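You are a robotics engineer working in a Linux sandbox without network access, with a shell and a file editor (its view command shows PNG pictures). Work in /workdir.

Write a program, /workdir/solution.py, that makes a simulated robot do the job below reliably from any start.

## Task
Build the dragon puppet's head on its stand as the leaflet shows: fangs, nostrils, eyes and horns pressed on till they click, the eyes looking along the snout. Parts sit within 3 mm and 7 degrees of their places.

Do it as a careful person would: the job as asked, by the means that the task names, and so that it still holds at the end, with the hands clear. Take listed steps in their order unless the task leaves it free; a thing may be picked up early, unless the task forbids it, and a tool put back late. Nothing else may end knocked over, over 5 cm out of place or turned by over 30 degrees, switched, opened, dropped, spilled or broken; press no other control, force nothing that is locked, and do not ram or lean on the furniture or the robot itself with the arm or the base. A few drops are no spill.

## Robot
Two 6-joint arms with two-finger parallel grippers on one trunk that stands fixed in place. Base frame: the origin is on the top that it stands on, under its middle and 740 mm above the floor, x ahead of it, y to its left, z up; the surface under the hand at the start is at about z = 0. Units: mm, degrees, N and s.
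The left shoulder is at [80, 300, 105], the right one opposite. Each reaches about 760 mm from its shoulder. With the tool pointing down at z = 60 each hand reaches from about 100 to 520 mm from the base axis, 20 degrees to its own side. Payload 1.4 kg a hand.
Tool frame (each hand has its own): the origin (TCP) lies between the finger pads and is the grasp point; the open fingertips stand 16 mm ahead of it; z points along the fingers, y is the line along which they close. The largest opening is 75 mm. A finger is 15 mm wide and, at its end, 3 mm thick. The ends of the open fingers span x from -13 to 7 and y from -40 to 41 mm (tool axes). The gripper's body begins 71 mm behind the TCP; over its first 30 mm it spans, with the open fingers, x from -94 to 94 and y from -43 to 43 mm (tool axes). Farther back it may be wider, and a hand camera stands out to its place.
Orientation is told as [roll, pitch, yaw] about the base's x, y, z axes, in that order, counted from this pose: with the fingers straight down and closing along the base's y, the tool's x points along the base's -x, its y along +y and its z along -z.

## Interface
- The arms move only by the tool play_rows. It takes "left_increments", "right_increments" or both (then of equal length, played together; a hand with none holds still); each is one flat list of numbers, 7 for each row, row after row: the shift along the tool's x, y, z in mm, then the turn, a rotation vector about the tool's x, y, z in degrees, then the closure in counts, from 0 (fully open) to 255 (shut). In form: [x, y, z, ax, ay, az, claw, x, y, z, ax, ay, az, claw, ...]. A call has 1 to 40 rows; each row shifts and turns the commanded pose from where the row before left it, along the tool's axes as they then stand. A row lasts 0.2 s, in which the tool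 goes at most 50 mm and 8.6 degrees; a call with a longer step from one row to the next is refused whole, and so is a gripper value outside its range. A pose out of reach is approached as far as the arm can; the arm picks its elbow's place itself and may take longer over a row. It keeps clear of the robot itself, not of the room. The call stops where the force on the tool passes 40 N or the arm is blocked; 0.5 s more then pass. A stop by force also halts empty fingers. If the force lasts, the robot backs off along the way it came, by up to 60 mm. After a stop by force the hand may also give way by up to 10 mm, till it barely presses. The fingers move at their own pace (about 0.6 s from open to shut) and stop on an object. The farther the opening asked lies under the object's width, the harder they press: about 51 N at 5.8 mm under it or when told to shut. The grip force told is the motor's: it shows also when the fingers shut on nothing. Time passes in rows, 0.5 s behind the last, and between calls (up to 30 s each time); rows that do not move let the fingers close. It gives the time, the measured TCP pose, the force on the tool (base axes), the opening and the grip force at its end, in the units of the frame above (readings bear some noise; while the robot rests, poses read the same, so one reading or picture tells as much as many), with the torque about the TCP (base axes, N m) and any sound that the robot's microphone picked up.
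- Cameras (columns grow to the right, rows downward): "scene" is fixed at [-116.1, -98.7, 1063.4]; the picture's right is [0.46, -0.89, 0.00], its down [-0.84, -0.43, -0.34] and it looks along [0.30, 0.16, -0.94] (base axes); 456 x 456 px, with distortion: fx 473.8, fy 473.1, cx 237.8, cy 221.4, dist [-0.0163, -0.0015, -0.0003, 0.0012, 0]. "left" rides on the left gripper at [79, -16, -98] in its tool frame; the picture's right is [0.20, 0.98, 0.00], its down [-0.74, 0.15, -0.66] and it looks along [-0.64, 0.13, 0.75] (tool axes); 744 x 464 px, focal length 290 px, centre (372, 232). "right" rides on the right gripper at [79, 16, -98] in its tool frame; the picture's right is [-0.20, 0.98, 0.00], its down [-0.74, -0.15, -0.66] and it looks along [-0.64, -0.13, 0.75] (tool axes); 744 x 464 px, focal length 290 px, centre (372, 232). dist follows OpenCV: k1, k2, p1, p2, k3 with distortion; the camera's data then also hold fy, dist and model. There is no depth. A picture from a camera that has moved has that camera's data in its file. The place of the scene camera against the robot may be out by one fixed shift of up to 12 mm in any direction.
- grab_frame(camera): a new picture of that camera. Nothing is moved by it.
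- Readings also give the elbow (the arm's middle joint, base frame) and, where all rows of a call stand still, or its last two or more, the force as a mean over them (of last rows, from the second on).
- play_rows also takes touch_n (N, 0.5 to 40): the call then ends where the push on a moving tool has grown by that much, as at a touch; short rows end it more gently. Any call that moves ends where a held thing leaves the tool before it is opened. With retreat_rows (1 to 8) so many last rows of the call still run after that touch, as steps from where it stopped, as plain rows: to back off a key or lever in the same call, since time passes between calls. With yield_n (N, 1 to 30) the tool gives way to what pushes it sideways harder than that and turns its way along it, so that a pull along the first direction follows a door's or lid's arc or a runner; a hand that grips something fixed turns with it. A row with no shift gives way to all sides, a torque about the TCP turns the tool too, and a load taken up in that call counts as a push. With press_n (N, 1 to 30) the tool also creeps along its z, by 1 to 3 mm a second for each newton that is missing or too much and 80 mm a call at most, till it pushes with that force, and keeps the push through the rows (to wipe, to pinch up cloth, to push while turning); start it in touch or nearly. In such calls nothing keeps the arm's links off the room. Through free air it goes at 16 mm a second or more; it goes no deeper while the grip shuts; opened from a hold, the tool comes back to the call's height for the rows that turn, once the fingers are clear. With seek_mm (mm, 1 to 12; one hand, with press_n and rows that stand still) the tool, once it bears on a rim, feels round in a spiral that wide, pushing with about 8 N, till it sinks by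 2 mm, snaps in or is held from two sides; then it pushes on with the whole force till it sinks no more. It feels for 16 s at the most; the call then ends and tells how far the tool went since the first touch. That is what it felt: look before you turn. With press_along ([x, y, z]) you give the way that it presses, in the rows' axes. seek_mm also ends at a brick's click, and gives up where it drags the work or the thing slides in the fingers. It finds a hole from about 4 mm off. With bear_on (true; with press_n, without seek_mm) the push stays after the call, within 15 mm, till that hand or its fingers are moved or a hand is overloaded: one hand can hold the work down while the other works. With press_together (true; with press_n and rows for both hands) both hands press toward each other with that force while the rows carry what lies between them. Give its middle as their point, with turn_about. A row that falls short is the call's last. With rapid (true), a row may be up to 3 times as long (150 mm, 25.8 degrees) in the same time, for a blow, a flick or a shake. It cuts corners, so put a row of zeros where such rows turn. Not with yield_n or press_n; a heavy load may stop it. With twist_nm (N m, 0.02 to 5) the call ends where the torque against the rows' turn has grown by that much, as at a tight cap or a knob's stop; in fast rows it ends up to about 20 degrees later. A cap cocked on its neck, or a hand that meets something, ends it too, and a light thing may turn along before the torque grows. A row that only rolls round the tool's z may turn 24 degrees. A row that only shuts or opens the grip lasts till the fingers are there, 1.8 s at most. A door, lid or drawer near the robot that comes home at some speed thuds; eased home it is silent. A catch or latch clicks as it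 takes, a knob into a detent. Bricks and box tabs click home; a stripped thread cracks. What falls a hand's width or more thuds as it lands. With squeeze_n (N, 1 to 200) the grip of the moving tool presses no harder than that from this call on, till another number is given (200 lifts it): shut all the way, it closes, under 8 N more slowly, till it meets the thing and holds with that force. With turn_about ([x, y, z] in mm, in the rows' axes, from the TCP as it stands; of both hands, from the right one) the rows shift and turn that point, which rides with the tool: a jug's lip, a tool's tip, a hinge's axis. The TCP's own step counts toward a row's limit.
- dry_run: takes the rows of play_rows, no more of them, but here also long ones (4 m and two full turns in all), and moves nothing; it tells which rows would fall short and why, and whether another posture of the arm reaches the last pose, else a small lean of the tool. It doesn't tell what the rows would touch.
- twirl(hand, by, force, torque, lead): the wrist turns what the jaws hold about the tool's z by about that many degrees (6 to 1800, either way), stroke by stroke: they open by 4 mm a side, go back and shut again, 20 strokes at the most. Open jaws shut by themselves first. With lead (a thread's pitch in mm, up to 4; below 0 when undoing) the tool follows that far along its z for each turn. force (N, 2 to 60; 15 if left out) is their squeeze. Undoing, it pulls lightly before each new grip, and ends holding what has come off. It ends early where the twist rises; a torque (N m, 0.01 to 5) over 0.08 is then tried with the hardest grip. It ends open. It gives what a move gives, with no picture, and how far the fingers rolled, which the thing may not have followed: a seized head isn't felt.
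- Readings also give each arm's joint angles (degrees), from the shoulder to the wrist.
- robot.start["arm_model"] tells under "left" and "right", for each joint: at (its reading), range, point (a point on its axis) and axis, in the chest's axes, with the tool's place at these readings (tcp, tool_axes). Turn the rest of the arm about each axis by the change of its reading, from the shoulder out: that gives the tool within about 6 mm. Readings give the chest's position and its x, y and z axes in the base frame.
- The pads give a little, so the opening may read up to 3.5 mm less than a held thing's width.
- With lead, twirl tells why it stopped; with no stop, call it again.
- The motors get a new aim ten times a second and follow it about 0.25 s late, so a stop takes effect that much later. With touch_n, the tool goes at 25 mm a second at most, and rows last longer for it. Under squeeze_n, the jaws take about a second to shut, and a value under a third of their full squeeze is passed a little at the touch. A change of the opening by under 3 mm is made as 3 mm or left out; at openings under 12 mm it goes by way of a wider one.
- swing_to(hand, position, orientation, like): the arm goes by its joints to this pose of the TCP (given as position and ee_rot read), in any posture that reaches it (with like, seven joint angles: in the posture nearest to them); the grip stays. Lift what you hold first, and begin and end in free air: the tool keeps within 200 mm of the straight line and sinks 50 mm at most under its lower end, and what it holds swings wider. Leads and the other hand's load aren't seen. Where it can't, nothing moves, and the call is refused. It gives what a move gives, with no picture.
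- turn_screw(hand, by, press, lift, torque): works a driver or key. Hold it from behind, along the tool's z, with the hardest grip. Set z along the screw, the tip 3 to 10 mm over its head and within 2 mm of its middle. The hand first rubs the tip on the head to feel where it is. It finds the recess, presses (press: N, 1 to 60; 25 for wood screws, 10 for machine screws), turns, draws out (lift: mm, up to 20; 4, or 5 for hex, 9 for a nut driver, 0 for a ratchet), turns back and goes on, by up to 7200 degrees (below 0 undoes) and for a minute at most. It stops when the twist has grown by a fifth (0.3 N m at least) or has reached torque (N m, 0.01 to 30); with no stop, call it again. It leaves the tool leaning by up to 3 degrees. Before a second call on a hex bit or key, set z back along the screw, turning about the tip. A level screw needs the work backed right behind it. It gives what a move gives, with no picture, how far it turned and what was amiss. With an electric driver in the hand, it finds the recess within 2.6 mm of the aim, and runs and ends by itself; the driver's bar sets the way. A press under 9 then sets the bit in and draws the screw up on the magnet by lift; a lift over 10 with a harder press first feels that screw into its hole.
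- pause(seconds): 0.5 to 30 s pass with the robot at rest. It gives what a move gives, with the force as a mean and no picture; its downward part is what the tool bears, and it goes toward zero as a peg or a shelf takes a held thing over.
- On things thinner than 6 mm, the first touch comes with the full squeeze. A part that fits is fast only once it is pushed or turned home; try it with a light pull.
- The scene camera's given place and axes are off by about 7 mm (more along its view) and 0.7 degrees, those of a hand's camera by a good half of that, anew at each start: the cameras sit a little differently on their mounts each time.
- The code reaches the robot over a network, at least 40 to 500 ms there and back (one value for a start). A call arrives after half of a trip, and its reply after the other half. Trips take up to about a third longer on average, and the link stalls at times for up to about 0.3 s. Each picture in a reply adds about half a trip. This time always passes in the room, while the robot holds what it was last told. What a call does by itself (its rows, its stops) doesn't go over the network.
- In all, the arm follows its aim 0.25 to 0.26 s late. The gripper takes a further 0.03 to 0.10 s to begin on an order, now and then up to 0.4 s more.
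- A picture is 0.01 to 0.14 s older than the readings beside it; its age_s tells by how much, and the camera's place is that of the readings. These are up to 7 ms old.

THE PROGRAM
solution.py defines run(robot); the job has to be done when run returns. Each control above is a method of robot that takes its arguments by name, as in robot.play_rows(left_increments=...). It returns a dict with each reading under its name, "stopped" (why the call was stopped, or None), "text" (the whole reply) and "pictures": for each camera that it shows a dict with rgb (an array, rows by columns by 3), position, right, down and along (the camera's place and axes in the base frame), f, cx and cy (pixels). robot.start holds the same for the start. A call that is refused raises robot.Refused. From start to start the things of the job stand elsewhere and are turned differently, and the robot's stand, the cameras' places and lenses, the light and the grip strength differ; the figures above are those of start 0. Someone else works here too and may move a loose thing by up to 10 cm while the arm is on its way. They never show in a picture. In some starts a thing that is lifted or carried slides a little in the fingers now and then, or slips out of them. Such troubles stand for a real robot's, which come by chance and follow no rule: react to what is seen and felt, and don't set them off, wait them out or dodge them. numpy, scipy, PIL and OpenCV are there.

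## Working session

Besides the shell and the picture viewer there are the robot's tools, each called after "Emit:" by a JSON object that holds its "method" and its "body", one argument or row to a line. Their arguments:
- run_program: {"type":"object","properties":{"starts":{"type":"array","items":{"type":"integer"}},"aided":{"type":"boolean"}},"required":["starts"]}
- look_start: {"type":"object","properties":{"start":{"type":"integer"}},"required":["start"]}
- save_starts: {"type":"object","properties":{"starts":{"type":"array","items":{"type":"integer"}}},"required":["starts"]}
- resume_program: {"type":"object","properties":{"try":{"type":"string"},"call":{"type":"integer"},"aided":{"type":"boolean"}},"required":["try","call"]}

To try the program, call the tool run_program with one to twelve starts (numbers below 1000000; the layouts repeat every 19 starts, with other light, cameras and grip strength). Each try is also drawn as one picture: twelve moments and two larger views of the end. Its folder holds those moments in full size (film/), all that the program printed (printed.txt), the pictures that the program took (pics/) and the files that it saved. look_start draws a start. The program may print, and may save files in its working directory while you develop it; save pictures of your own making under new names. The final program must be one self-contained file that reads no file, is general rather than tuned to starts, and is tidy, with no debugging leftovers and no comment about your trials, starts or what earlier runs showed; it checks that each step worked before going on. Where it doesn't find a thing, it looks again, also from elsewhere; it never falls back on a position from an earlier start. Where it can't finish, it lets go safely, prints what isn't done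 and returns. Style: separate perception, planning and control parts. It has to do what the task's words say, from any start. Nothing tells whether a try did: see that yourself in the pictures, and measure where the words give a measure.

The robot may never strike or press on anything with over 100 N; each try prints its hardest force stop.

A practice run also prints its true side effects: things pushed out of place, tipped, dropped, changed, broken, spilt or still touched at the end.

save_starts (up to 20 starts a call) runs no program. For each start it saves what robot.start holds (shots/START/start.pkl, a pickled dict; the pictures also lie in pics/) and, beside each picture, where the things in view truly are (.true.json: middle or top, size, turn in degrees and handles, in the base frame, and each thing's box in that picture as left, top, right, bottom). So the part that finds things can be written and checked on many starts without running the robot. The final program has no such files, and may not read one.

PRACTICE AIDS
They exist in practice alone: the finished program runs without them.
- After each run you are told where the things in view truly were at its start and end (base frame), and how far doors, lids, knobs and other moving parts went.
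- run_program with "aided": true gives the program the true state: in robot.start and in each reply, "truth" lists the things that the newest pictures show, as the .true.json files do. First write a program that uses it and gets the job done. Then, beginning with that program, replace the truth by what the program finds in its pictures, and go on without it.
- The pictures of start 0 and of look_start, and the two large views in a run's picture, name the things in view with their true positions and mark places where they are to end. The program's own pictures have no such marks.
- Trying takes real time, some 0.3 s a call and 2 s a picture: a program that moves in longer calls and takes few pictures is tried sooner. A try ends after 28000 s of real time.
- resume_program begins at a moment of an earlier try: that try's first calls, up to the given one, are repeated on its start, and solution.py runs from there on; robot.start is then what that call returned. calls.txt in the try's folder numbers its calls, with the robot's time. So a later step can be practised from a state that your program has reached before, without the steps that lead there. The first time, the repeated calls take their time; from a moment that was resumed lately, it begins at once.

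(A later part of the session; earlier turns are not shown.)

View /workdir/tmp/a.png

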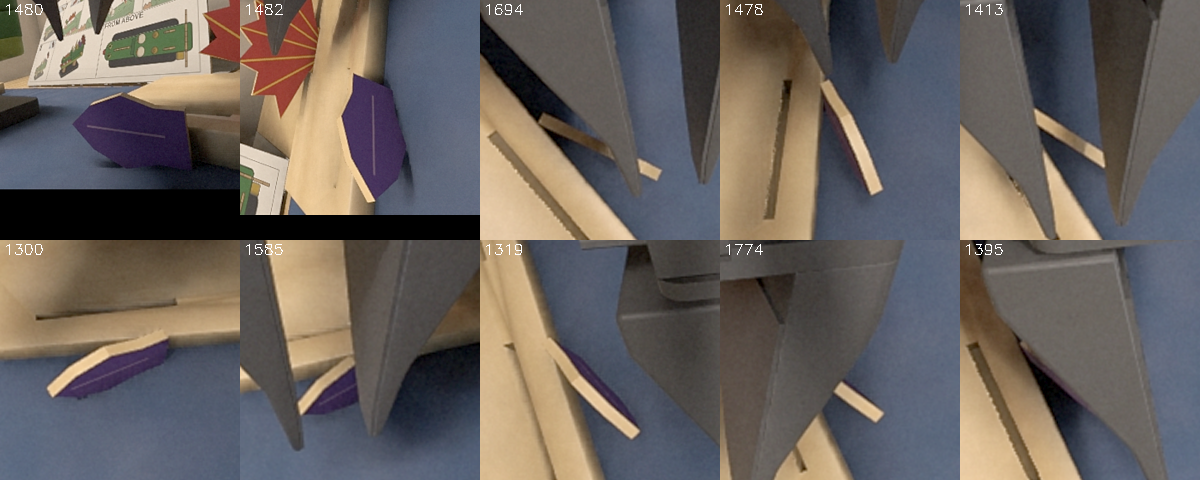

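```bash
cd /workdir && wc -l src/* && cat src/c_kit.py && cat src/d_search.py
```

```text
   227 src/a_geometry.py
   149 src/b_solids.py
   258 src/c_kit.py
   412 src/d_fitting.py
   255 src/d_search.py
   509 src/e_world.py
   313 src/f_space.py
   483 src/g_grasping.py
   198 src/h_control.py
   730 src/i_job.py
  3534 total


# Paints: a line of tints (redness, blueness) from end to end, its width, the darkest and the brightest.
PAINTS = {
    "black": ((0.02, -0.02), (0.25, -0.33), 0.13, 4, 90),
    "blue": ((-0.22, 0.29), (-0.08, 0.17), 0.10, 12, 160),
    "brass": ((0.25, -0.68), (0.32, -1.50), 0.13, 12, 255),
    "green": ((-0.24, -0.35), (-0.55, -0.80), 0.16, 12, 255),
    "iris": ((0.26, -0.70), (0.35, -1.80), 0.15, 25, 255),
    "lime": ((-0.06, -0.50), (-0.05, -1.30), 0.13, 20, 255),
    "olive": ((-0.03, -0.48), (-0.05, -1.10), 0.12, 20, 255),
    "orange": ((0.56, -0.70), (0.72, -1.20), 0.15, 20, 255),
    "peg": ((0.18, -0.30), (0.32, -0.55), 0.17, 30, 255),
    "pink": ((0.45, 0.00), (0.70, -0.03), 0.11, 30, 255),
    "purple": ((0.34, 0.15), (0.46, 0.66), 0.16, 15, 255),
    "red": ((0.80, -0.06), (1.40, -0.07), 0.18, 15, 255),
    "scarlet": ((0.80, -0.42), (1.30, -0.22), 0.22, 15, 255),
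    "shaded": ((0.19, -0.30), (0.32, -0.56), 0.09, 30, 150),
    "slate": ((-0.01, 0.04), (0.12, -0.15), 0.08, 15, 130),
    "steel": ((0.00, 0.00), (0.12, -0.15), 0.09, 40, 255),
    "white": ((-0.02, 0.02), (0.13, -0.19), 0.08, 55, 255),
    "wood": ((0.16, -0.29), (0.31, -0.54), 0.09, 25, 255),
    "yellow": ((0.17, -0.68), (0.30, -1.30), 0.13, 20, 255),
}

MAT_TOP, MAT_HALF = 9.0, np.array([146.7, 426.6])
TABLE_BEYOND = (-300.0, 420.0, -645.0, 590.0)
POST_TOP, JAW_FLOOR, JAW_TOP, SNOUT_TOP, SKULL_TOP = 55.3, 18.3, 38.2, 39.0, 57.1
FANG_PEGS = [(x, y) for y in (-16.5, 16.5) for x in (55.6, 95.6)]
TONGUE_PEGS = [(27.7, 0.0), (82.7, 0.0)]
NOSTRIL_PEGS = [(105.6, -12.5), (105.6, 12.5)]
EYE_PEGS = [(-0.3, -15.0), (-0.3, 15.0)]
HORN_PEGS = [(-39.3, -17.0), (-39.3, 17.0)]
EYE_MIDDLE, GAZE = 14.6 * Z, turn(-15 * Y) @ X


def pegs(places, floor, height):
    profile = [(2.4, floor), (2.4, floor + height - 0.8), (1.8, floor + height)]
    return [Hull(lathe(profile, x, y, 16), "peg") for x, y in places]


def hole(outline, z, paint):
    return Mark(level(outline[::-1], z), Z, paint)


def bore(paint, x=0.0):
    return facing_mark(circle(2.7, count=16)[::-1], [x, 0, 0], -Z, paint)


def mirrored(half):
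    return half + [(-x, z) for x, z in half[-2::-1]]


def plate(half, paint, cores):
    """An upright 4 mm plate, from one half of its outline and the convex pieces that fill it."""
    x, z = np.array(mirrored(half), float).T
    faces = [Mark(np.c_[-s * x, np.full(len(x), 2.0 * s), z], s * Y, paint, closed=False) for s in (1, -1)]
    return Shape([Hull([(x, y, z) for x, z in core for y in (-2, 2)]) for core in cores], faces)


def stand_shape():
    posts = [Hull(lathe([(13.9, 14.2), (13.9, POST_TOP)], x), "wood") for x in (-60, 60)]
    pins = [Hull(lathe([(3.9, POST_TOP), (3.9, 64), (3.1, 65)], x), "steel") for x in (-60, 60)]
    return Shape([Hull(slab(-99.9, 99.9, 44.9, 0, 14.2, 15.2, 15.2, 2.2, 2.2), "slate")] + posts + pins)


def jaw_shape():
    hulls = [Hull(slab(-120, 119.9, 26.0, 0, JAW_FLOOR, 8.5, 18.2, 3.9, 3.3), "olive"),
             Hull(slab(-120, 7.6, 25.9, 15.8, JAW_TOP, 5.9, 5.9, 0.3, 0.8), "green")]
    mouth = level(np.roll(rounded(0, 111.7, 22.5, 1, 14.1), -14, 0), JAW_FLOOR)[6:-6]
    marks = [Mark(mouth, Z, "pink", closed=False), hole(rectangle(-111.8, -78.4, -15.3, 15.3), JAW_TOP, "green")]
    marks += [facing_mark(circle(3.2, count=16)[::-1], [-95.2, s * 25.9, 28.2], s * Y, "green") for s in (1, -1)]
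    return Shape(hulls + pegs(FANG_PEGS, JAW_FLOOR, 5.6) + pegs(TONGUE_PEGS, JAW_FLOOR, 7.6), marks)


def skull_shape():
    hulls = [Hull(slab(-124.2, 18.4, 28.0, 17.6, SKULL_TOP, 8.5, 8.5, 3.2, 4.4), "green"),
             Hull(slab(0, 123.8, 25.2, 17.2, SNOUT_TOP, 4, 19.1, 2.8, 2.2), "green"),
             Hull(block(-116.3, -83.7, -14.9, 14.9, 0, 18), "wood")]
    hulls += [Hull([(x, y, z) for z in heights for x in (14, 28 - 0.7 * (z - 39)) for y in (-19, 19)])
              for heights in ((39, 42), (42, 46), (46, 50), (50, 56))]
    hulls += pegs(NOSTRIL_PEGS, SNOUT_TOP, 7.0) + pegs(EYE_PEGS + HORN_PEGS, SKULL_TOP, 6.8)
    slots = [rectangle(-113.5, -109.1, -18.2, 18.2)] + [rectangle(-84.8, -63.8, y - 2.2, y + 2.2) for y in (-18, 18)]
    marks = [hole(rectangle(31.3, 88.3, -2.1, 2.1), SNOUT_TOP, "green")] + [hole(s, SKULL_TOP, "green") for s in slots]
    return Shape(hulls, marks)


def eye_shape():
    ball = [(11.9 * math.sin(a), 14.6 - 11.9 * math.cos(a)) for a in np.radians(np.linspace(45, 175, 12))]
    marks = [bore("white"), facing_mark(circle(7.0), EYE_MIDDLE + 9.6 * GAZE, GAZE, "iris"),
             facing_mark(circle(4.1)[::-1], EYE_MIDDLE + 11.7 * GAZE, GAZE, "iris")]
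    return Shape([Hull(lathe(ball), "white"), Hull(lathe([(9.5, 0), (9.5, 7)]), "white")], marks)


def frill_shape():
    spikes = [(radius * math.cos(k * math.pi / 14), 13.2 + radius * math.sin(k * math.pi / 14))
              for k, radius in enumerate([58.2, 46.3] * 3 + [58.2], 1)]
    return plate([(17.9, 0), (17.9, 11.8)] + spikes, "scarlet",
                 [rectangle(-17, 17, 0, 20), mirrored([(17, 13), (54, 26), (43, 48), (24, 63), (0, 68)])])


def finger_shape(s):
    tip = np.vstack([block(-4.9, 6.6, -0.2 * s, 2.6 * s, 13.7, 13.7), block(-33.4, 6.7, 0.6 * s, 8.2 * s, -18, -18)])
    middle = np.vstack([block(-36, 8.5, -0.5 * s, 10 * s, -16, -16), block(-60, 8.5, -0.5 * s, 20 * s, -41, -41)])
    root = np.vstack([block(-60, 8.5, 0, 20 * s, -41, -41), block(-94, 8.5, -2 * s, 28 * s, -52, -71)])
    return Shape([Hull(tip, "black"), Hull(middle), Hull(root)])


EAR_OUTLINE = [(10, 0), (10, 9), (13.9, 23.9), (9, 37.7), (0, 47.7)]
CREST_TIPS = [(-18.7, 32), (0, 36.8), (18.7, 32)]
SHAPES = {
    "table": Shape([Hull(block(-400, 1000, -1200, 1200, -100, 0))]),
    "mat": Shape([Hull(block(-MAT_HALF[0] - 3, MAT_HALF[0] + 3, -MAT_HALF[1] - 3, MAT_HALF[1] + 3, -9, -0.1))],
                 [Mark(level(rectangle(-MAT_HALF[0], MAT_HALF[0], -MAT_HALF[1], MAT_HALF[1]), 0.0), Z, "blue")]),
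    "stand": stand_shape(),
    "rack": Shape([Hull(block(-99.8, 99.8, -42.2, 42.2, 0, 11.9), "wood")]),
    "leaflet": Shape([Hull(block(0, 3, -210, 210, 2, 299), "white"), Hull(block(3, 40, -190, 190, 20, 280))]),
    "jaw": jaw_shape(),
    "skull": skull_shape(),
    "tongue": Shape([Hull(slab(-61.7, 61.7, 7.9, 0, 9.1, 2, 7.4, 0.6, 0.6), "red")],
                    [hole(circle(2.7, x, count=16), 9.1, "red") for x in (-48.3, 6.7)]
                    + [bore("red", x) for x in (-48.3, 6.7)]),
    "fang": Shape([Hull(lathe([(6, 0), (6, 9), (4.4, 13.1), (1.2, 17.9)]), "white")], [bore("white")]),
    "pin": Shape([Hull(lathe([(7.9, 46.8), (7.9, 61.7), (7.1, 62.5)]), "yellow"),
                  Hull(lathe([(1.5, 0), (2.5, 1.5), (2.5, 46.8)]), "brass")]),
    "crest": plate([(28, 0), (28, 21.7), (18.7, 32.7), (9.3, 21.7), (0, 37.6)], "orange",
                   [rectangle(-27.5, 27.5, 0, 21.5)] + [[(x - 8.8, 21), (x + 8.8, 21), (x, z)] for x, z in CREST_TIPS]),
    "nostril": Shape([Hull(lathe([(7.5, 0), (7.9, 3.8), (7.9, 8.8), (5.9, 12)]), "lime")],
                     [hole(circle(3.7), 12.0, "lime"), bore("lime")]),
    "eye": eye_shape(),
    "ear": plate(EAR_OUTLINE, "purple", [np.multiply(mirrored(EAR_OUTLINE), [0.95, 0.98])]),
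    "horn": Shape([Hull(lathe([(8, 0), (8, 15.6), (5.9, 30.5), (1.5, 51.8)]), "yellow")], [bore("yellow")]),
    "frill": frill_shape(),
}

FINGERS = {s: finger_shape(s) for s in (1, -1)}
PALM = Shape([Hull(block(-94, 7, -44, 44, -88, -68)), Hull(lathe([(30, -150), (30, -88)], -TCP_OFFSET, count=12)),
              Hull(block(-93, -70, -20, 20, -112, -88))])
CAMERA_BOX = {side: Shape([Hull(block(72, 101, y - 14, y + 14, -124, -95)), Hull(block(-15, 75, -17, 17, -126, -112))])
              for side, y in (("left", -16), ("right", 16))}
LINKS = [Shape([Hull(lathe([(radius, -radius), (radius, length + radius)], count=10))])
         for radius, length in ((50, UPPER_ARM), (42, FOREARM), (48, WRIST))]
MAST = Shape([Hull(lathe([(52, 0), (52, 1000)], count=12))])
PEDESTAL = Shape([Hull(lathe([(56, 0), (56, 150)], count=12)), Hull(block(-46, 46, -111, 111, -6, 9))])
FINGERTIP, FULL_OPENING = 15.4, 75.0


def leaning(*angles):
    """Own directions that point up when a thing is tipped about its y axis by these angles."""
    return [turn(angle * Y) @ Z for angle in angles]


def rolled(*angles):
    return [turn(angle * X) @ Z for angle in angles]


# How a kind is looked for: the paints of its bulk, its own directions that may point up, the heights
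# over the ground at which it may lie, and heights at which its paint then shows.
Looks = collections.namedtuple("Looks", "paints ups lifts levels")
LOOKS = {
    "stand": Looks(("slate",), [Z], [0], [10]),
    "rack": Looks(("wood",), [Z], [0], [8]),
    "skull": Looks(("green",), rolled(*range(0, 360, 18)) + leaning(-5), [0, 8], [20, 35]),
    "jaw": Looks(("green", "olive", "pink"), rolled(0, 20, -20, 90, -90, 180), [0, 7], [10, 25]),
    "tongue": Looks(("red",), rolled(0, 90), [0], [5, 12]),
    "frill": Looks(("scarlet",), rolled(0, 90), [0, -9], [2, 20]),
    "crest": Looks(("orange",), rolled(0, 90), [0, -9], [2, 8]),
    "ear": Looks(("purple",), rolled(0, 90), [0, -9], [2, 14]),
    "pin": Looks(("yellow", "brass"), leaning(83, 90, 180), [0, 6], [8, 14]),
    "horn": Looks(("yellow",), leaning(0, 90, 98), [0], [7, 14]),
    "eye": Looks(("white", "iris"), leaning(0, 70, 100, 135, 180), [0], [13]),
    "nostril": Looks(("lime",), leaning(0, 90, 180), [0], [6]),
    "fang": Looks(("white",), leaning(0, 90, 112), [0], [6]),
}
# How many of a thing's first pieces have flat tops that parts may come to lie on.
FLAT_TOPS = {"mat": 1, "rack": 1, "stand": 1, "jaw": 2, "skull": 2}
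BASES = ("jaw", "skull")
PLATES = ("crest", "ear", "frill")
SPUN = ("fang", "pin", "nostril", "horn")
TURNED = SPUN + ("eye",)
LOOK_ALIKES = (("skull",), ("jaw",), ("tongue",), ("frill",), ("crest",), ("ear",), ("pin", "horn"), ("nostril",),
               ("eye", "fang"))

# Where a part belongs: on which base, at which pose on it, how deep it goes in, and whether it has to click.
Seat = collections.namedtuple("Seat", "kind base pose depth clicks")
SEATS = [
    Seat("jaw", "stand", pose(None, [-7.6, 0, POST_TOP]), 9.7, False),
    Seat("tongue", "jaw", pose(None, [76.0, 0, JAW_FLOOR]), 7.6, False),
    *(Seat("fang", "jaw", pose(None, [x, y, JAW_FLOOR]), 5.6, True) for x, y in FANG_PEGS),
    Seat("skull", "jaw", pose(None, [5.0, 0, 21.0]), 17.2, False),
    Seat("pin", "jaw", pose(turn(-90 * X), [-95.2, -20.9, 28.2]), 46.8, False),
    Seat("crest", "skull", pose(None, [61.0, 0, SNOUT_TOP - 9.6]), 9.6, False),
    *(Seat("nostril", "skull", pose(None, [x, y, SNOUT_TOP]), 7.0, True) for x, y in NOSTRIL_PEGS),
    *(Seat("eye", "skull", pose(None, [x, y, SKULL_TOP]), 6.8, True) for x, y in EYE_PEGS),
    *(Seat("ear", "skull", pose(None, [-74.3, y, SKULL_TOP - 9.6]), 9.6, False) for y in (-18, 18)),
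    *(Seat("horn", "skull", pose(None, [x, y, SKULL_TOP]), 6.8, True) for x, y in HORN_PEGS),
    Seat("frill", "skull", pose(turn(90 * Z), [-110.7, 0, SKULL_TOP - 9.6]), 9.6, False),
]
COUNTS = collections.Counter(seat.kind for seat in SEATS)


def patch(x, y, z):
    """Points 2 mm apart or less over the given spans (or single values)."""
    spans = [np.linspace(*span, int(abs(span[1] - span[0]) / 2) + 2) if np.ndim(span) else [span] for span in (x, y, z)]
    return np.array(list(itertools.product(*spans)))


# Where a part may be gripped: along which of its axes the fingers close, its width
# there, the points midway between the pads, how many of them make a firm grip, and what speaks against the place.
Zone = collections.namedtuple("Zone", "across width points enough drawback")
ZONES = {
    "jaw": [Zone(Y, 52.0, patch((-45, 5), 0, (4, 36)), 110, 0), Zone(Y, 52.0, patch((-110, 0), 0, (4, 36)), 110, 1),
            Zone(Z, 38.2, patch((-70, 3), (-21, 21), 19.1), 90, 0.5)],
    "skull": [Zone(Y, 56.0, patch((-75, -15), 0, (22, 52)), 110, 0),
              Zone(Y, 56.0, patch((-115, 10), 0, (22, 52)), 110, 1),
              Zone(Z, 39.7, patch((-80, -5), (-23, 23), 37.2), 90, 0.5),
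              Zone(Z, 21.8, patch((35, 95), (-22, 22), 28.1), 90, 1)],
    "tongue": [Zone(Y, 15.8, patch((-14, 14), 0, (1, 8)), 26, 0), Zone(Y, 15.8, patch((-58, 50), 0, (1, 8)), 22, 1.5),
               Zone(Z, 9.1, patch((-55, 50), (-7, 7), 4.55), 30, 1)],
    "fang": [Zone(Y, 12.0, patch(0, 0, (0.5, 9)), 4, 0), Zone(Z, 17.9, patch((-0.5, 0.5), (-0.5, 0.5), 9), 4, 3)],
    "pin": [Zone(Y, 15.8, patch(0, 0, (47.5, 61.5)), 5, 0), Zone(Y, 5.0, patch(0, 0, (8, 44)), 6, 1),
            Zone(Z, 62.5, patch((-0.5, 0.5), (-0.5, 0.5), 31.2), 4, 4)],
    "nostril": [Zone(Y, 15.8, patch(0, 0, (2.5, 8.8)), 4, 0), Zone(Z, 12.0, patch((-3, 3), (-3, 3), 6), 18, 1.5)],
    "eye": [Zone(Y, 23.8, patch(0, 0, (10.6, 18.6)), 6, 0)],
    "horn": [Zone(Y, 16.0, patch(0, 0, (1, 15.6)), 5.5, 0)],
    "crest": [Zone(Y, 4.0, np.vstack([patch((-14, 14), 0, (11, 21)), patch((-3, 3), 0, (23, 31))]), 45, 0),
              Zone(Y, 4.0, np.vstack([patch((-27, 27), 0, (1, 21)), patch((16, 22), 0, (23, 27)),
                                      patch((-22, -16), 0, (23, 27))]), 45, 0.7),
              Zone(X, 56.0, patch(0, (-1, 1), (1, 21)), 9, 1)],
    "ear": [Zone(Y, 4.0, patch((-8, 8), 0, (16, 38)), 50, 0), Zone(X, 27.8, patch(0, (-1, 1), (21, 27)), 8, 1)],
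    "frill": [Zone(Y, 4.0, patch((-14, 14), 0, (25, 57)), 70, 0), Zone(Y, 4.0, patch((-42, 42), 0, (15, 39)), 70, 1),
              Zone(X, 35.8, patch(0, (-1, 1), (1, 9)), 10, 1)],
}

# Where the skull's snout is pinched to swing it into line.
SNOUT = Zone(Y, 50.4, patch((45, 100), 0, (22, 36)), 60, 0)

# The height in a part that comes level with the face of its seat.
SHOULDERS = {"tongue": 0, "fang": 0, "pin": 46.8, "nostril": 0, "eye": 0, "horn": 0,
             "crest": 9.6, "ear": 9.6, "frill": 9.6}

# Where a hand may hold a base down while a part is pressed on beyond the stand's front post, or its rear one.
HOLDS = {("jaw", 1): patch((-68, -35), (-3, 3), JAW_TOP), ("jaw", -1): patch((-20, 0), (-3, 3), JAW_TOP),
         ("skull", 1): patch((-95, -50), (-2, 2), SKULL_TOP),
         ("skull", -1): np.vstack([patch((40, 70), y, SNOUT_TOP) for y in (-13, 13)])}

# The directions that point up when a kind is put down, each with how far askew (degrees) it still falls into place.
RESTS = {"jaw": [(Z, 0)], "skull": [(*leaning(-4.6), 0)], "tongue": [(Z, 0)], "pin": [(*leaning(84), 20)],
         "fang": [(Z, 26), (Z, 26), (X, 14)], "nostril": [(Z, 30), (Z, 30), (X, 16)],
         "eye": [(Z, 20), (Z, 20), (*leaning(80), 20)], "horn": [(Z, 16), (Z, 16), (*leaning(98), 20)],
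         "crest": [(Z, 0), (Y, 0)], "ear": [(Y, 0)], "frill": [(Y, 0)]}


def sameness(kind):
    """The half turns that leave a kind as it was."""
    if kind == "tongue":
        return [np.eye(4), turned_about(np.eye(4), turn(180 * X), SHAPES[kind].centre)]
    return [np.eye(4), pose(turn(180 * Z))] if kind in PLATES + ("stand", "rack") else [np.eye(4)]


# ======================================================================
# Perception: finding things by their paint
# ======================================================================

def grid(*ranges):
    return np.stack(np.meshgrid(*ranges, indexing="ij"), -1)


def covered(view, bodies, margin=2):
    """The pixels that the bodies cover."""
    mask, back = np.zeros(view.image.shape[:2], np.uint8), inverse(view.frame.pose())
    for body in bodies:
        local = back @ body.pose()
        for hull in body.shape.hulls:
            start, end = (apply(local, points) for points in hull.ends)
            cut = (start[:, 2] > 12) != (end[:, 2] > 12)
            share = (12 - start[cut, 2:]) / (end[cut, 2:] - start[cut, 2:])
            points = np.vstack([start[start[:, 2] > 12], end[end[:, 2] > 12], start[cut] + share * (end - start)[cut]])
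            if len(points) > 2:
                pixels = np.clip(view.focal * points[:, :2] / points[:, 2:] + view.middle, -3e4, 3e4)
                cv2.fillConvexPoly(mask, cv2.convexHull(pixels.round().astype(np.int32)), 1)
    return cv2.dilate(mask, np.ones((2 * margin + 1,) * 2, np.uint8)) > 0


class Witnesses:
    """Views that are asked which paint lies at a point. They say nothing where a known body is in the way."""

    def __init__(self, views, ground=()):
        self.views = views
        self.masks = [covered(view, [body for body in view.bodies if body not in ground]) for view in views]

    def add(self, body):
        for view, mask in zip(self.views, self.masks):
            view.bodies.append(body)
            mask |= covered(view, [body])

    def tints(self, points):
        """For each view: which of the points it shows, their tints and the weight of its word."""
        for view, mask in zip(self.views, self.masks):
            pixels, depth = view.project(points)
            shown = np.nonzero(view.frames(pixels, depth, 1) & (depth < 650))[0]
            columns, rows = pixels[shown].round().astype(int).T
            free = ~mask[rows, columns]
            yield shown[free], tint(view.image[rows[free], columns[free]]), np.minimum(300 / depth[shown[free]], 1.5)

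    def painted(self, points, paints):
        """How sure it is (0 to 1) that each point lies in something of these paints."""
        flat = points.reshape(-1, 3)
        total, count = np.full(len(flat), 0.7 * math.log(0.3)), np.full(len(flat), 0.7)
        for shown, tints, weight in self.tints(flat):
            like = np.max([likeness(tints, paint) for paint in paints], 0)
            total[shown] += weight * np.log(0.15 + 0.85 * like)
            count[shown] += weight
        return np.exp(total / count).reshape(points.shape[:-1])


@functools.cache
def probes(kind):
    """The size of the cells in which a kind is looked for, points in its bulk, and points just beside it."""
    shape, paints = SHAPES[kind], LOOKS[kind].paints
    cell = float(np.clip(shape.radius / 20, 1.5, 5.0))
    hulls = [hull for hull in shape.hulls if hull.paint in paints] or shape.hulls
    skin = np.vstack([hull.skin(1.2 * cell) for hull in hulls])
    inside = np.vstack([hull.inside + (hull.skin(2 * cell) - hull.inside) * np.maximum(0, 1 - 0.8 * cell / hull.half)
                        for hull in hulls])
    around = np.vstack([skin + 1.7 * cell * unit(RANDOM.normal(size=skin.shape)) for _ in range(8)])
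    around = RANDOM.permutation(around[shape.outside(around) > 1.1 * cell])[:500]
    beside = [around[(around @ up > (shape.points @ up).min())
                     & (shape.outside(around - 2.2 * cell * up) > 0.3 * cell)][:80] for up in LOOKS[kind].ups]
    return cell, RANDOM.permutation(inside)[:110], beside


def sightings(witnesses, kind, cells, ground):
    """Places among cells (a level grid) that show the kind's paint. Those that stand out most come first."""
    floor = cells * [1, 1, 0] + ground(cells)[..., None] * Z
    sure = np.max([witnesses.painted(floor + height * Z, LOOKS[kind].paints) for height in LOOKS[kind].levels], 0)
    shape, spacing = SHAPES[kind], norm(cells[1, 0] - cells[0, 0])
    sure = cv2.GaussianBlur(sure, (0, 0), max(0.4, (shape.high - shape.low).min() / 5 / spacing))
    prominence, places = sure - cv2.GaussianBlur(sure, (0, 0), (shape.radius + 10) / spacing), []
    while sure.max() > 0.38 and len(places) < 60:
        index = np.unravel_index(sure.argmax(), sure.shape)
        place = peak = floor[index]
        for _ in range(3):
            weight = np.maximum(sure - 0.36, 0) * (norm((floor - place)[..., :2]) < shape.radius + 3)
            place = (floor * weight[..., None]).sum((0, 1)) / weight.sum()
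        places.append((prominence[index], place))
        sure[np.minimum(*(norm((floor - point)[..., :2]) for point in (place, peak))) < 0.8 * shape.radius + 7] = 0
    return [place for _, place in sorted(places, key=lambda option: -option[0])]


def guesses(witnesses, kind, place, ground, reach):
    """The poses within reach of a place at which the kind fills its paint best."""
    shape, (paints, ups, lifts, _) = SHAPES[kind], LOOKS[kind]
    cell, inside, beside = probes(kind)
    half = shape.radius + reach + 3 * cell
    across = np.arange(-half, half + cell, cell)
    origin = np.array([place[0] - half, place[1] - half, max(place[2] - 24, 0) - 2 * cell])
    tall = max(np.ptp(shape.points @ up) for up in ups) + max(lifts) + min(place[2], 24) + 20 + 5 * cell
    sure = witnesses.painted(grid(across + place[0], across + place[1], np.arange(0, tall, cell) + origin[2]), paints)
    count = 15 if kind in PLATES else 7
    steps = np.arange(-count, count + 1) * math.ceil(reach / cell / count)
    steps = grid(steps, steps, [0]).reshape(-1, 3)
    centres = place + steps[norm(steps) * cell <= reach] * cell
    yaws = turns_about(Z, np.arange(0, 360, float(np.clip(100 * cell / shape.radius, 5, 15))))
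    strides = np.array(sure.strides) // sure.itemsize
    options = []
    for (number, up), lift in itertools.product(enumerate(ups), lifts):
        rotations = yaws @ turn_onto(up, Z)
        middles = level(centres[:, :2], ground(centres) + lift + shape.centre @ up - (shape.points @ up).min())
        base = ((middles - origin) / cell).round().astype(int) @ strides
        offsets = [((points - shape.centre) @ rotations.transpose(0, 2, 1) / cell).round().astype(int) @ strides
                   for points in (inside, beside[number])]
        filled, spilt = (sure.take(offset[:, None] + base[:, None], mode="clip").mean(-1) for offset in offsets)
        score = np.where(filled > 0.4, filled - 0.7 * spilt, 0)
        for index in np.nonzero(score.max(1) > 0)[0]:
            frame = pose(rotations[index], middles[score[index].argmax()] - rotations[index] @ shape.centre)
            options.append((score[index].max(), number, frame))
    options.sort(key=lambda option: -option[0])
    chosen = []
    for score, number, frame in options:
        alike = [other for same, other in chosen if same == number]
        rivals = alike if len(ups) <= 5 or number == 0 else [other for _, other in chosen]
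        wanted = len(alike) < 3 if kind in BASES and number == 0 else len(chosen) < 7 and len(alike) < 2
        promising = wanted and score > 0.55 * options[0][0]
        if not rivals or promising and all(unlikeness(kind, frame, other) > 0.25 for other in rivals):
            chosen.append((number, frame))
    return [frame for _, frame in chosen]


def unlikeness(kind, a, b):
    """How far apart two poses of a kind are, in its own radii, leaving out turns that change nothing."""
    shape = SHAPES[kind]
    ends = shape.centre + shape.radius * (np.array([Z, -Z]) if kind in TURNED else np.eye(3))
    return min(norm(apply(a, ends) - apply(b @ same, ends)).max() for same in sameness(kind)) / shape.radius


def loose_body(kind, frame, turns=10.0, shift=8.0):
    return Body(kind, SHAPES[kind], Frame(frame, Unknown([turns] * 3 + [shift] * 3), SHAPES[kind].centre))


def try_fit(views, body, widths=(6, 4, 2.5)):
    """Fits a body that the views do not know yet, and gives its outlines. The views stay as they were."""
    plays = [view.tool.play for view in views]
    before = [play.value for play in plays]
    for view in views:
        view.bodies.append(body)
    found = adjust(views, [body], [body.frame.error] + plays, widths, most=120)
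    for view, play, value in zip(views, plays, before):
        view.bodies.remove(body)
        play.value = value
    return found


def afloat(body, ground):
    """How far a body's lowest point is over the ground."""
    points = apply(body.pose(), body.shape.points)
    return (points[:, 2] - ground(points)).min()


def iris_points(found):
    return sum((outline.agreeing() & (outline.paints == "iris")).sum() for outline in found)


def rate(views, body, ground, widths):
    """Fits a body and sets its merit: how well it agrees with the views and lies as such a thing does.

    Faint edges will do if nearly all of the outline lies on them.
    """
    found = try_fit(views, body, widths)
    share = sum(outline.agreeing().sum() for outline in found) / (6 + sum(len(outline.trust) for outline in found))
    astray = min(abs(afloat(body, ground) - lift) for lift in LOOKS[body.kind].lifts)
    likely = (body.pose()[2, 2] > 0.9) - np.clip(astray - 2.5, 0, 5)
    body.merit = max(agreement(found), share - 0.24) + 0.03 * likely
    body.sure = body.kind != "eye" or iris_points(found) > 14
    return body


def nearest_views(witnesses, point, count):
    """The views that show a point best."""
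    shown = [(-weight[0], index) for index, (seen, _, weight) in enumerate(witnesses.tints(point[None])) if len(seen)]
    return [witnesses.views[index] for _, index in sorted(shown)[:count]]


def turn_gaze(views, body):
    """Spins an eye about its neck till its iris lies where the views show one."""
    ring = apply(pose(turn_onto(Z, GAZE), EYE_MIDDLE), level(circle(5.5, count=12), 10.5))
    spun = body.pose() @ poses(turns_about(Z, np.arange(0, 360, 8.0)), np.zeros(3))
    points = ring @ spun[:, :3, :3].transpose(0, 2, 1) + spun[:, None, :3, 3]
    score = np.zeros(len(spun))
    for view in views:
        pixels, depth = view.project(points)
        facing = (unit(points - apply(body.pose(), EYE_MIDDLE)) * unit(view.eye() - points)).sum(-1) > 0.25
        tints, seen = tint(view.colours(pixels)), facing * view.frames(pixels, depth)
        score += ((likeness(tints, "iris") - 0.5 * likeness(tints, "white")) * seen).sum(1)
    return loose_body("eye", spun[score.argmax()])


def recognise(witnesses, kind, place, ground, reach):
    """The body of this kind that suits the pictures best near a place, or None. Its merit is 0 to 1."""
    first = max(6.0, 2.4 * probes(kind)[0])
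    options = []
    for frame in guesses(witnesses, kind, place, ground, reach):
        body = loose_body(kind, frame)
        views = nearest_views(witnesses, body.centre(), 7)
        if kind == "eye":
            body = turn_gaze(views, body)
        options.append(rate(views, body, ground, np.geomspace(first, 2.5, 3 + (first > 8))))
    return max(options, key=lambda body: body.merit, default=None)


def discover(witnesses, wanted, cells, ground, plausible):
    """Bodies among the cells, up to the wanted number of each of some look-alike kinds. The witnesses learn them."""
    options = [recognise(witnesses, kind, place, ground, 6 + 0.5 * SHAPES[kind].radius)
               for kind in wanted if wanted[kind]
               for place in sightings(witnesses, kind, cells, ground)[:sum(wanted.values()) + 7]]
    bodies = []
    for body in sorted(filter(plausible, filter(None, options)), key=lambda body: -body.merit):
        apart = all(other.shape.outside(apply(inverse(other.pose()) @ body.pose(), probes(body.kind)[1])).min() > -0.5
                    for other in bodies)
        if body.merit > 0.28 and apart and sum(other.kind == body.kind for other in bodies) < wanted[body.kind]:
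            bodies.append(body)
            witnesses.add(body)
    return bodies


def find_leaflet(views, mat):
    """The leaflet, which leans somewhere behind the mat, or None."""
    options = []
    for x, y in itertools.product((35, 90), (0, -70, 70, -140, 140)):
        body = loose_body("leaflet", mat @ pose(turn(30 * Y), [MAT_HALF[0] + x, y, -MAT_TOP]))
        body.frame.error = Unknown([0.01, 2, 6, 40, 60, 1])
        body.merit = agreement(try_fit(views, body, (30, 18, 10, 5, 3)))
        options.append(body)
        if body.merit > 0.4:
            break
    return max((body for body in options if body.merit > 0.25), key=lambda body: body.merit, default=None)


def wooden_blocks(witnesses, cells):
    """Boxes round whatever wood stands on the cells (a level grid) and is not a known body."""
    heights = np.arange(3.0, 46.0, 3.0)
    wood = witnesses.painted(cells[:, :, None] + heights[:, None] * Z, ("wood",)) > 0.55
    tops = np.where(wood[..., :2].any(-1), 3.0 + 3.0 * wood.sum(-1), 0)
    count, labels = cv2.connectedComponents(cv2.dilate((tops > 0).astype(np.uint8), np.ones((3, 3), np.uint8)))
    boxes = []
    for label in range(1, count):
        inside = (labels == label) & (tops > 0)
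        if inside.sum() > 3 and np.percentile(tops[inside], 75) > 7:
            centre, size, yaw = cv2.minAreaRect(cells[inside][:, :2].astype(np.float32))
            x, y = np.array(size) / 2 + 2.5
            shape = Shape([Hull(block(-x, x, -y, y, 0, np.percentile(tops[inside], 75) + 2))])
            boxes.append(Body("block", shape, Frame(pose(turn(yaw * Z), [*centre, cells[0, 0, 2]]))))
    return boxes
```

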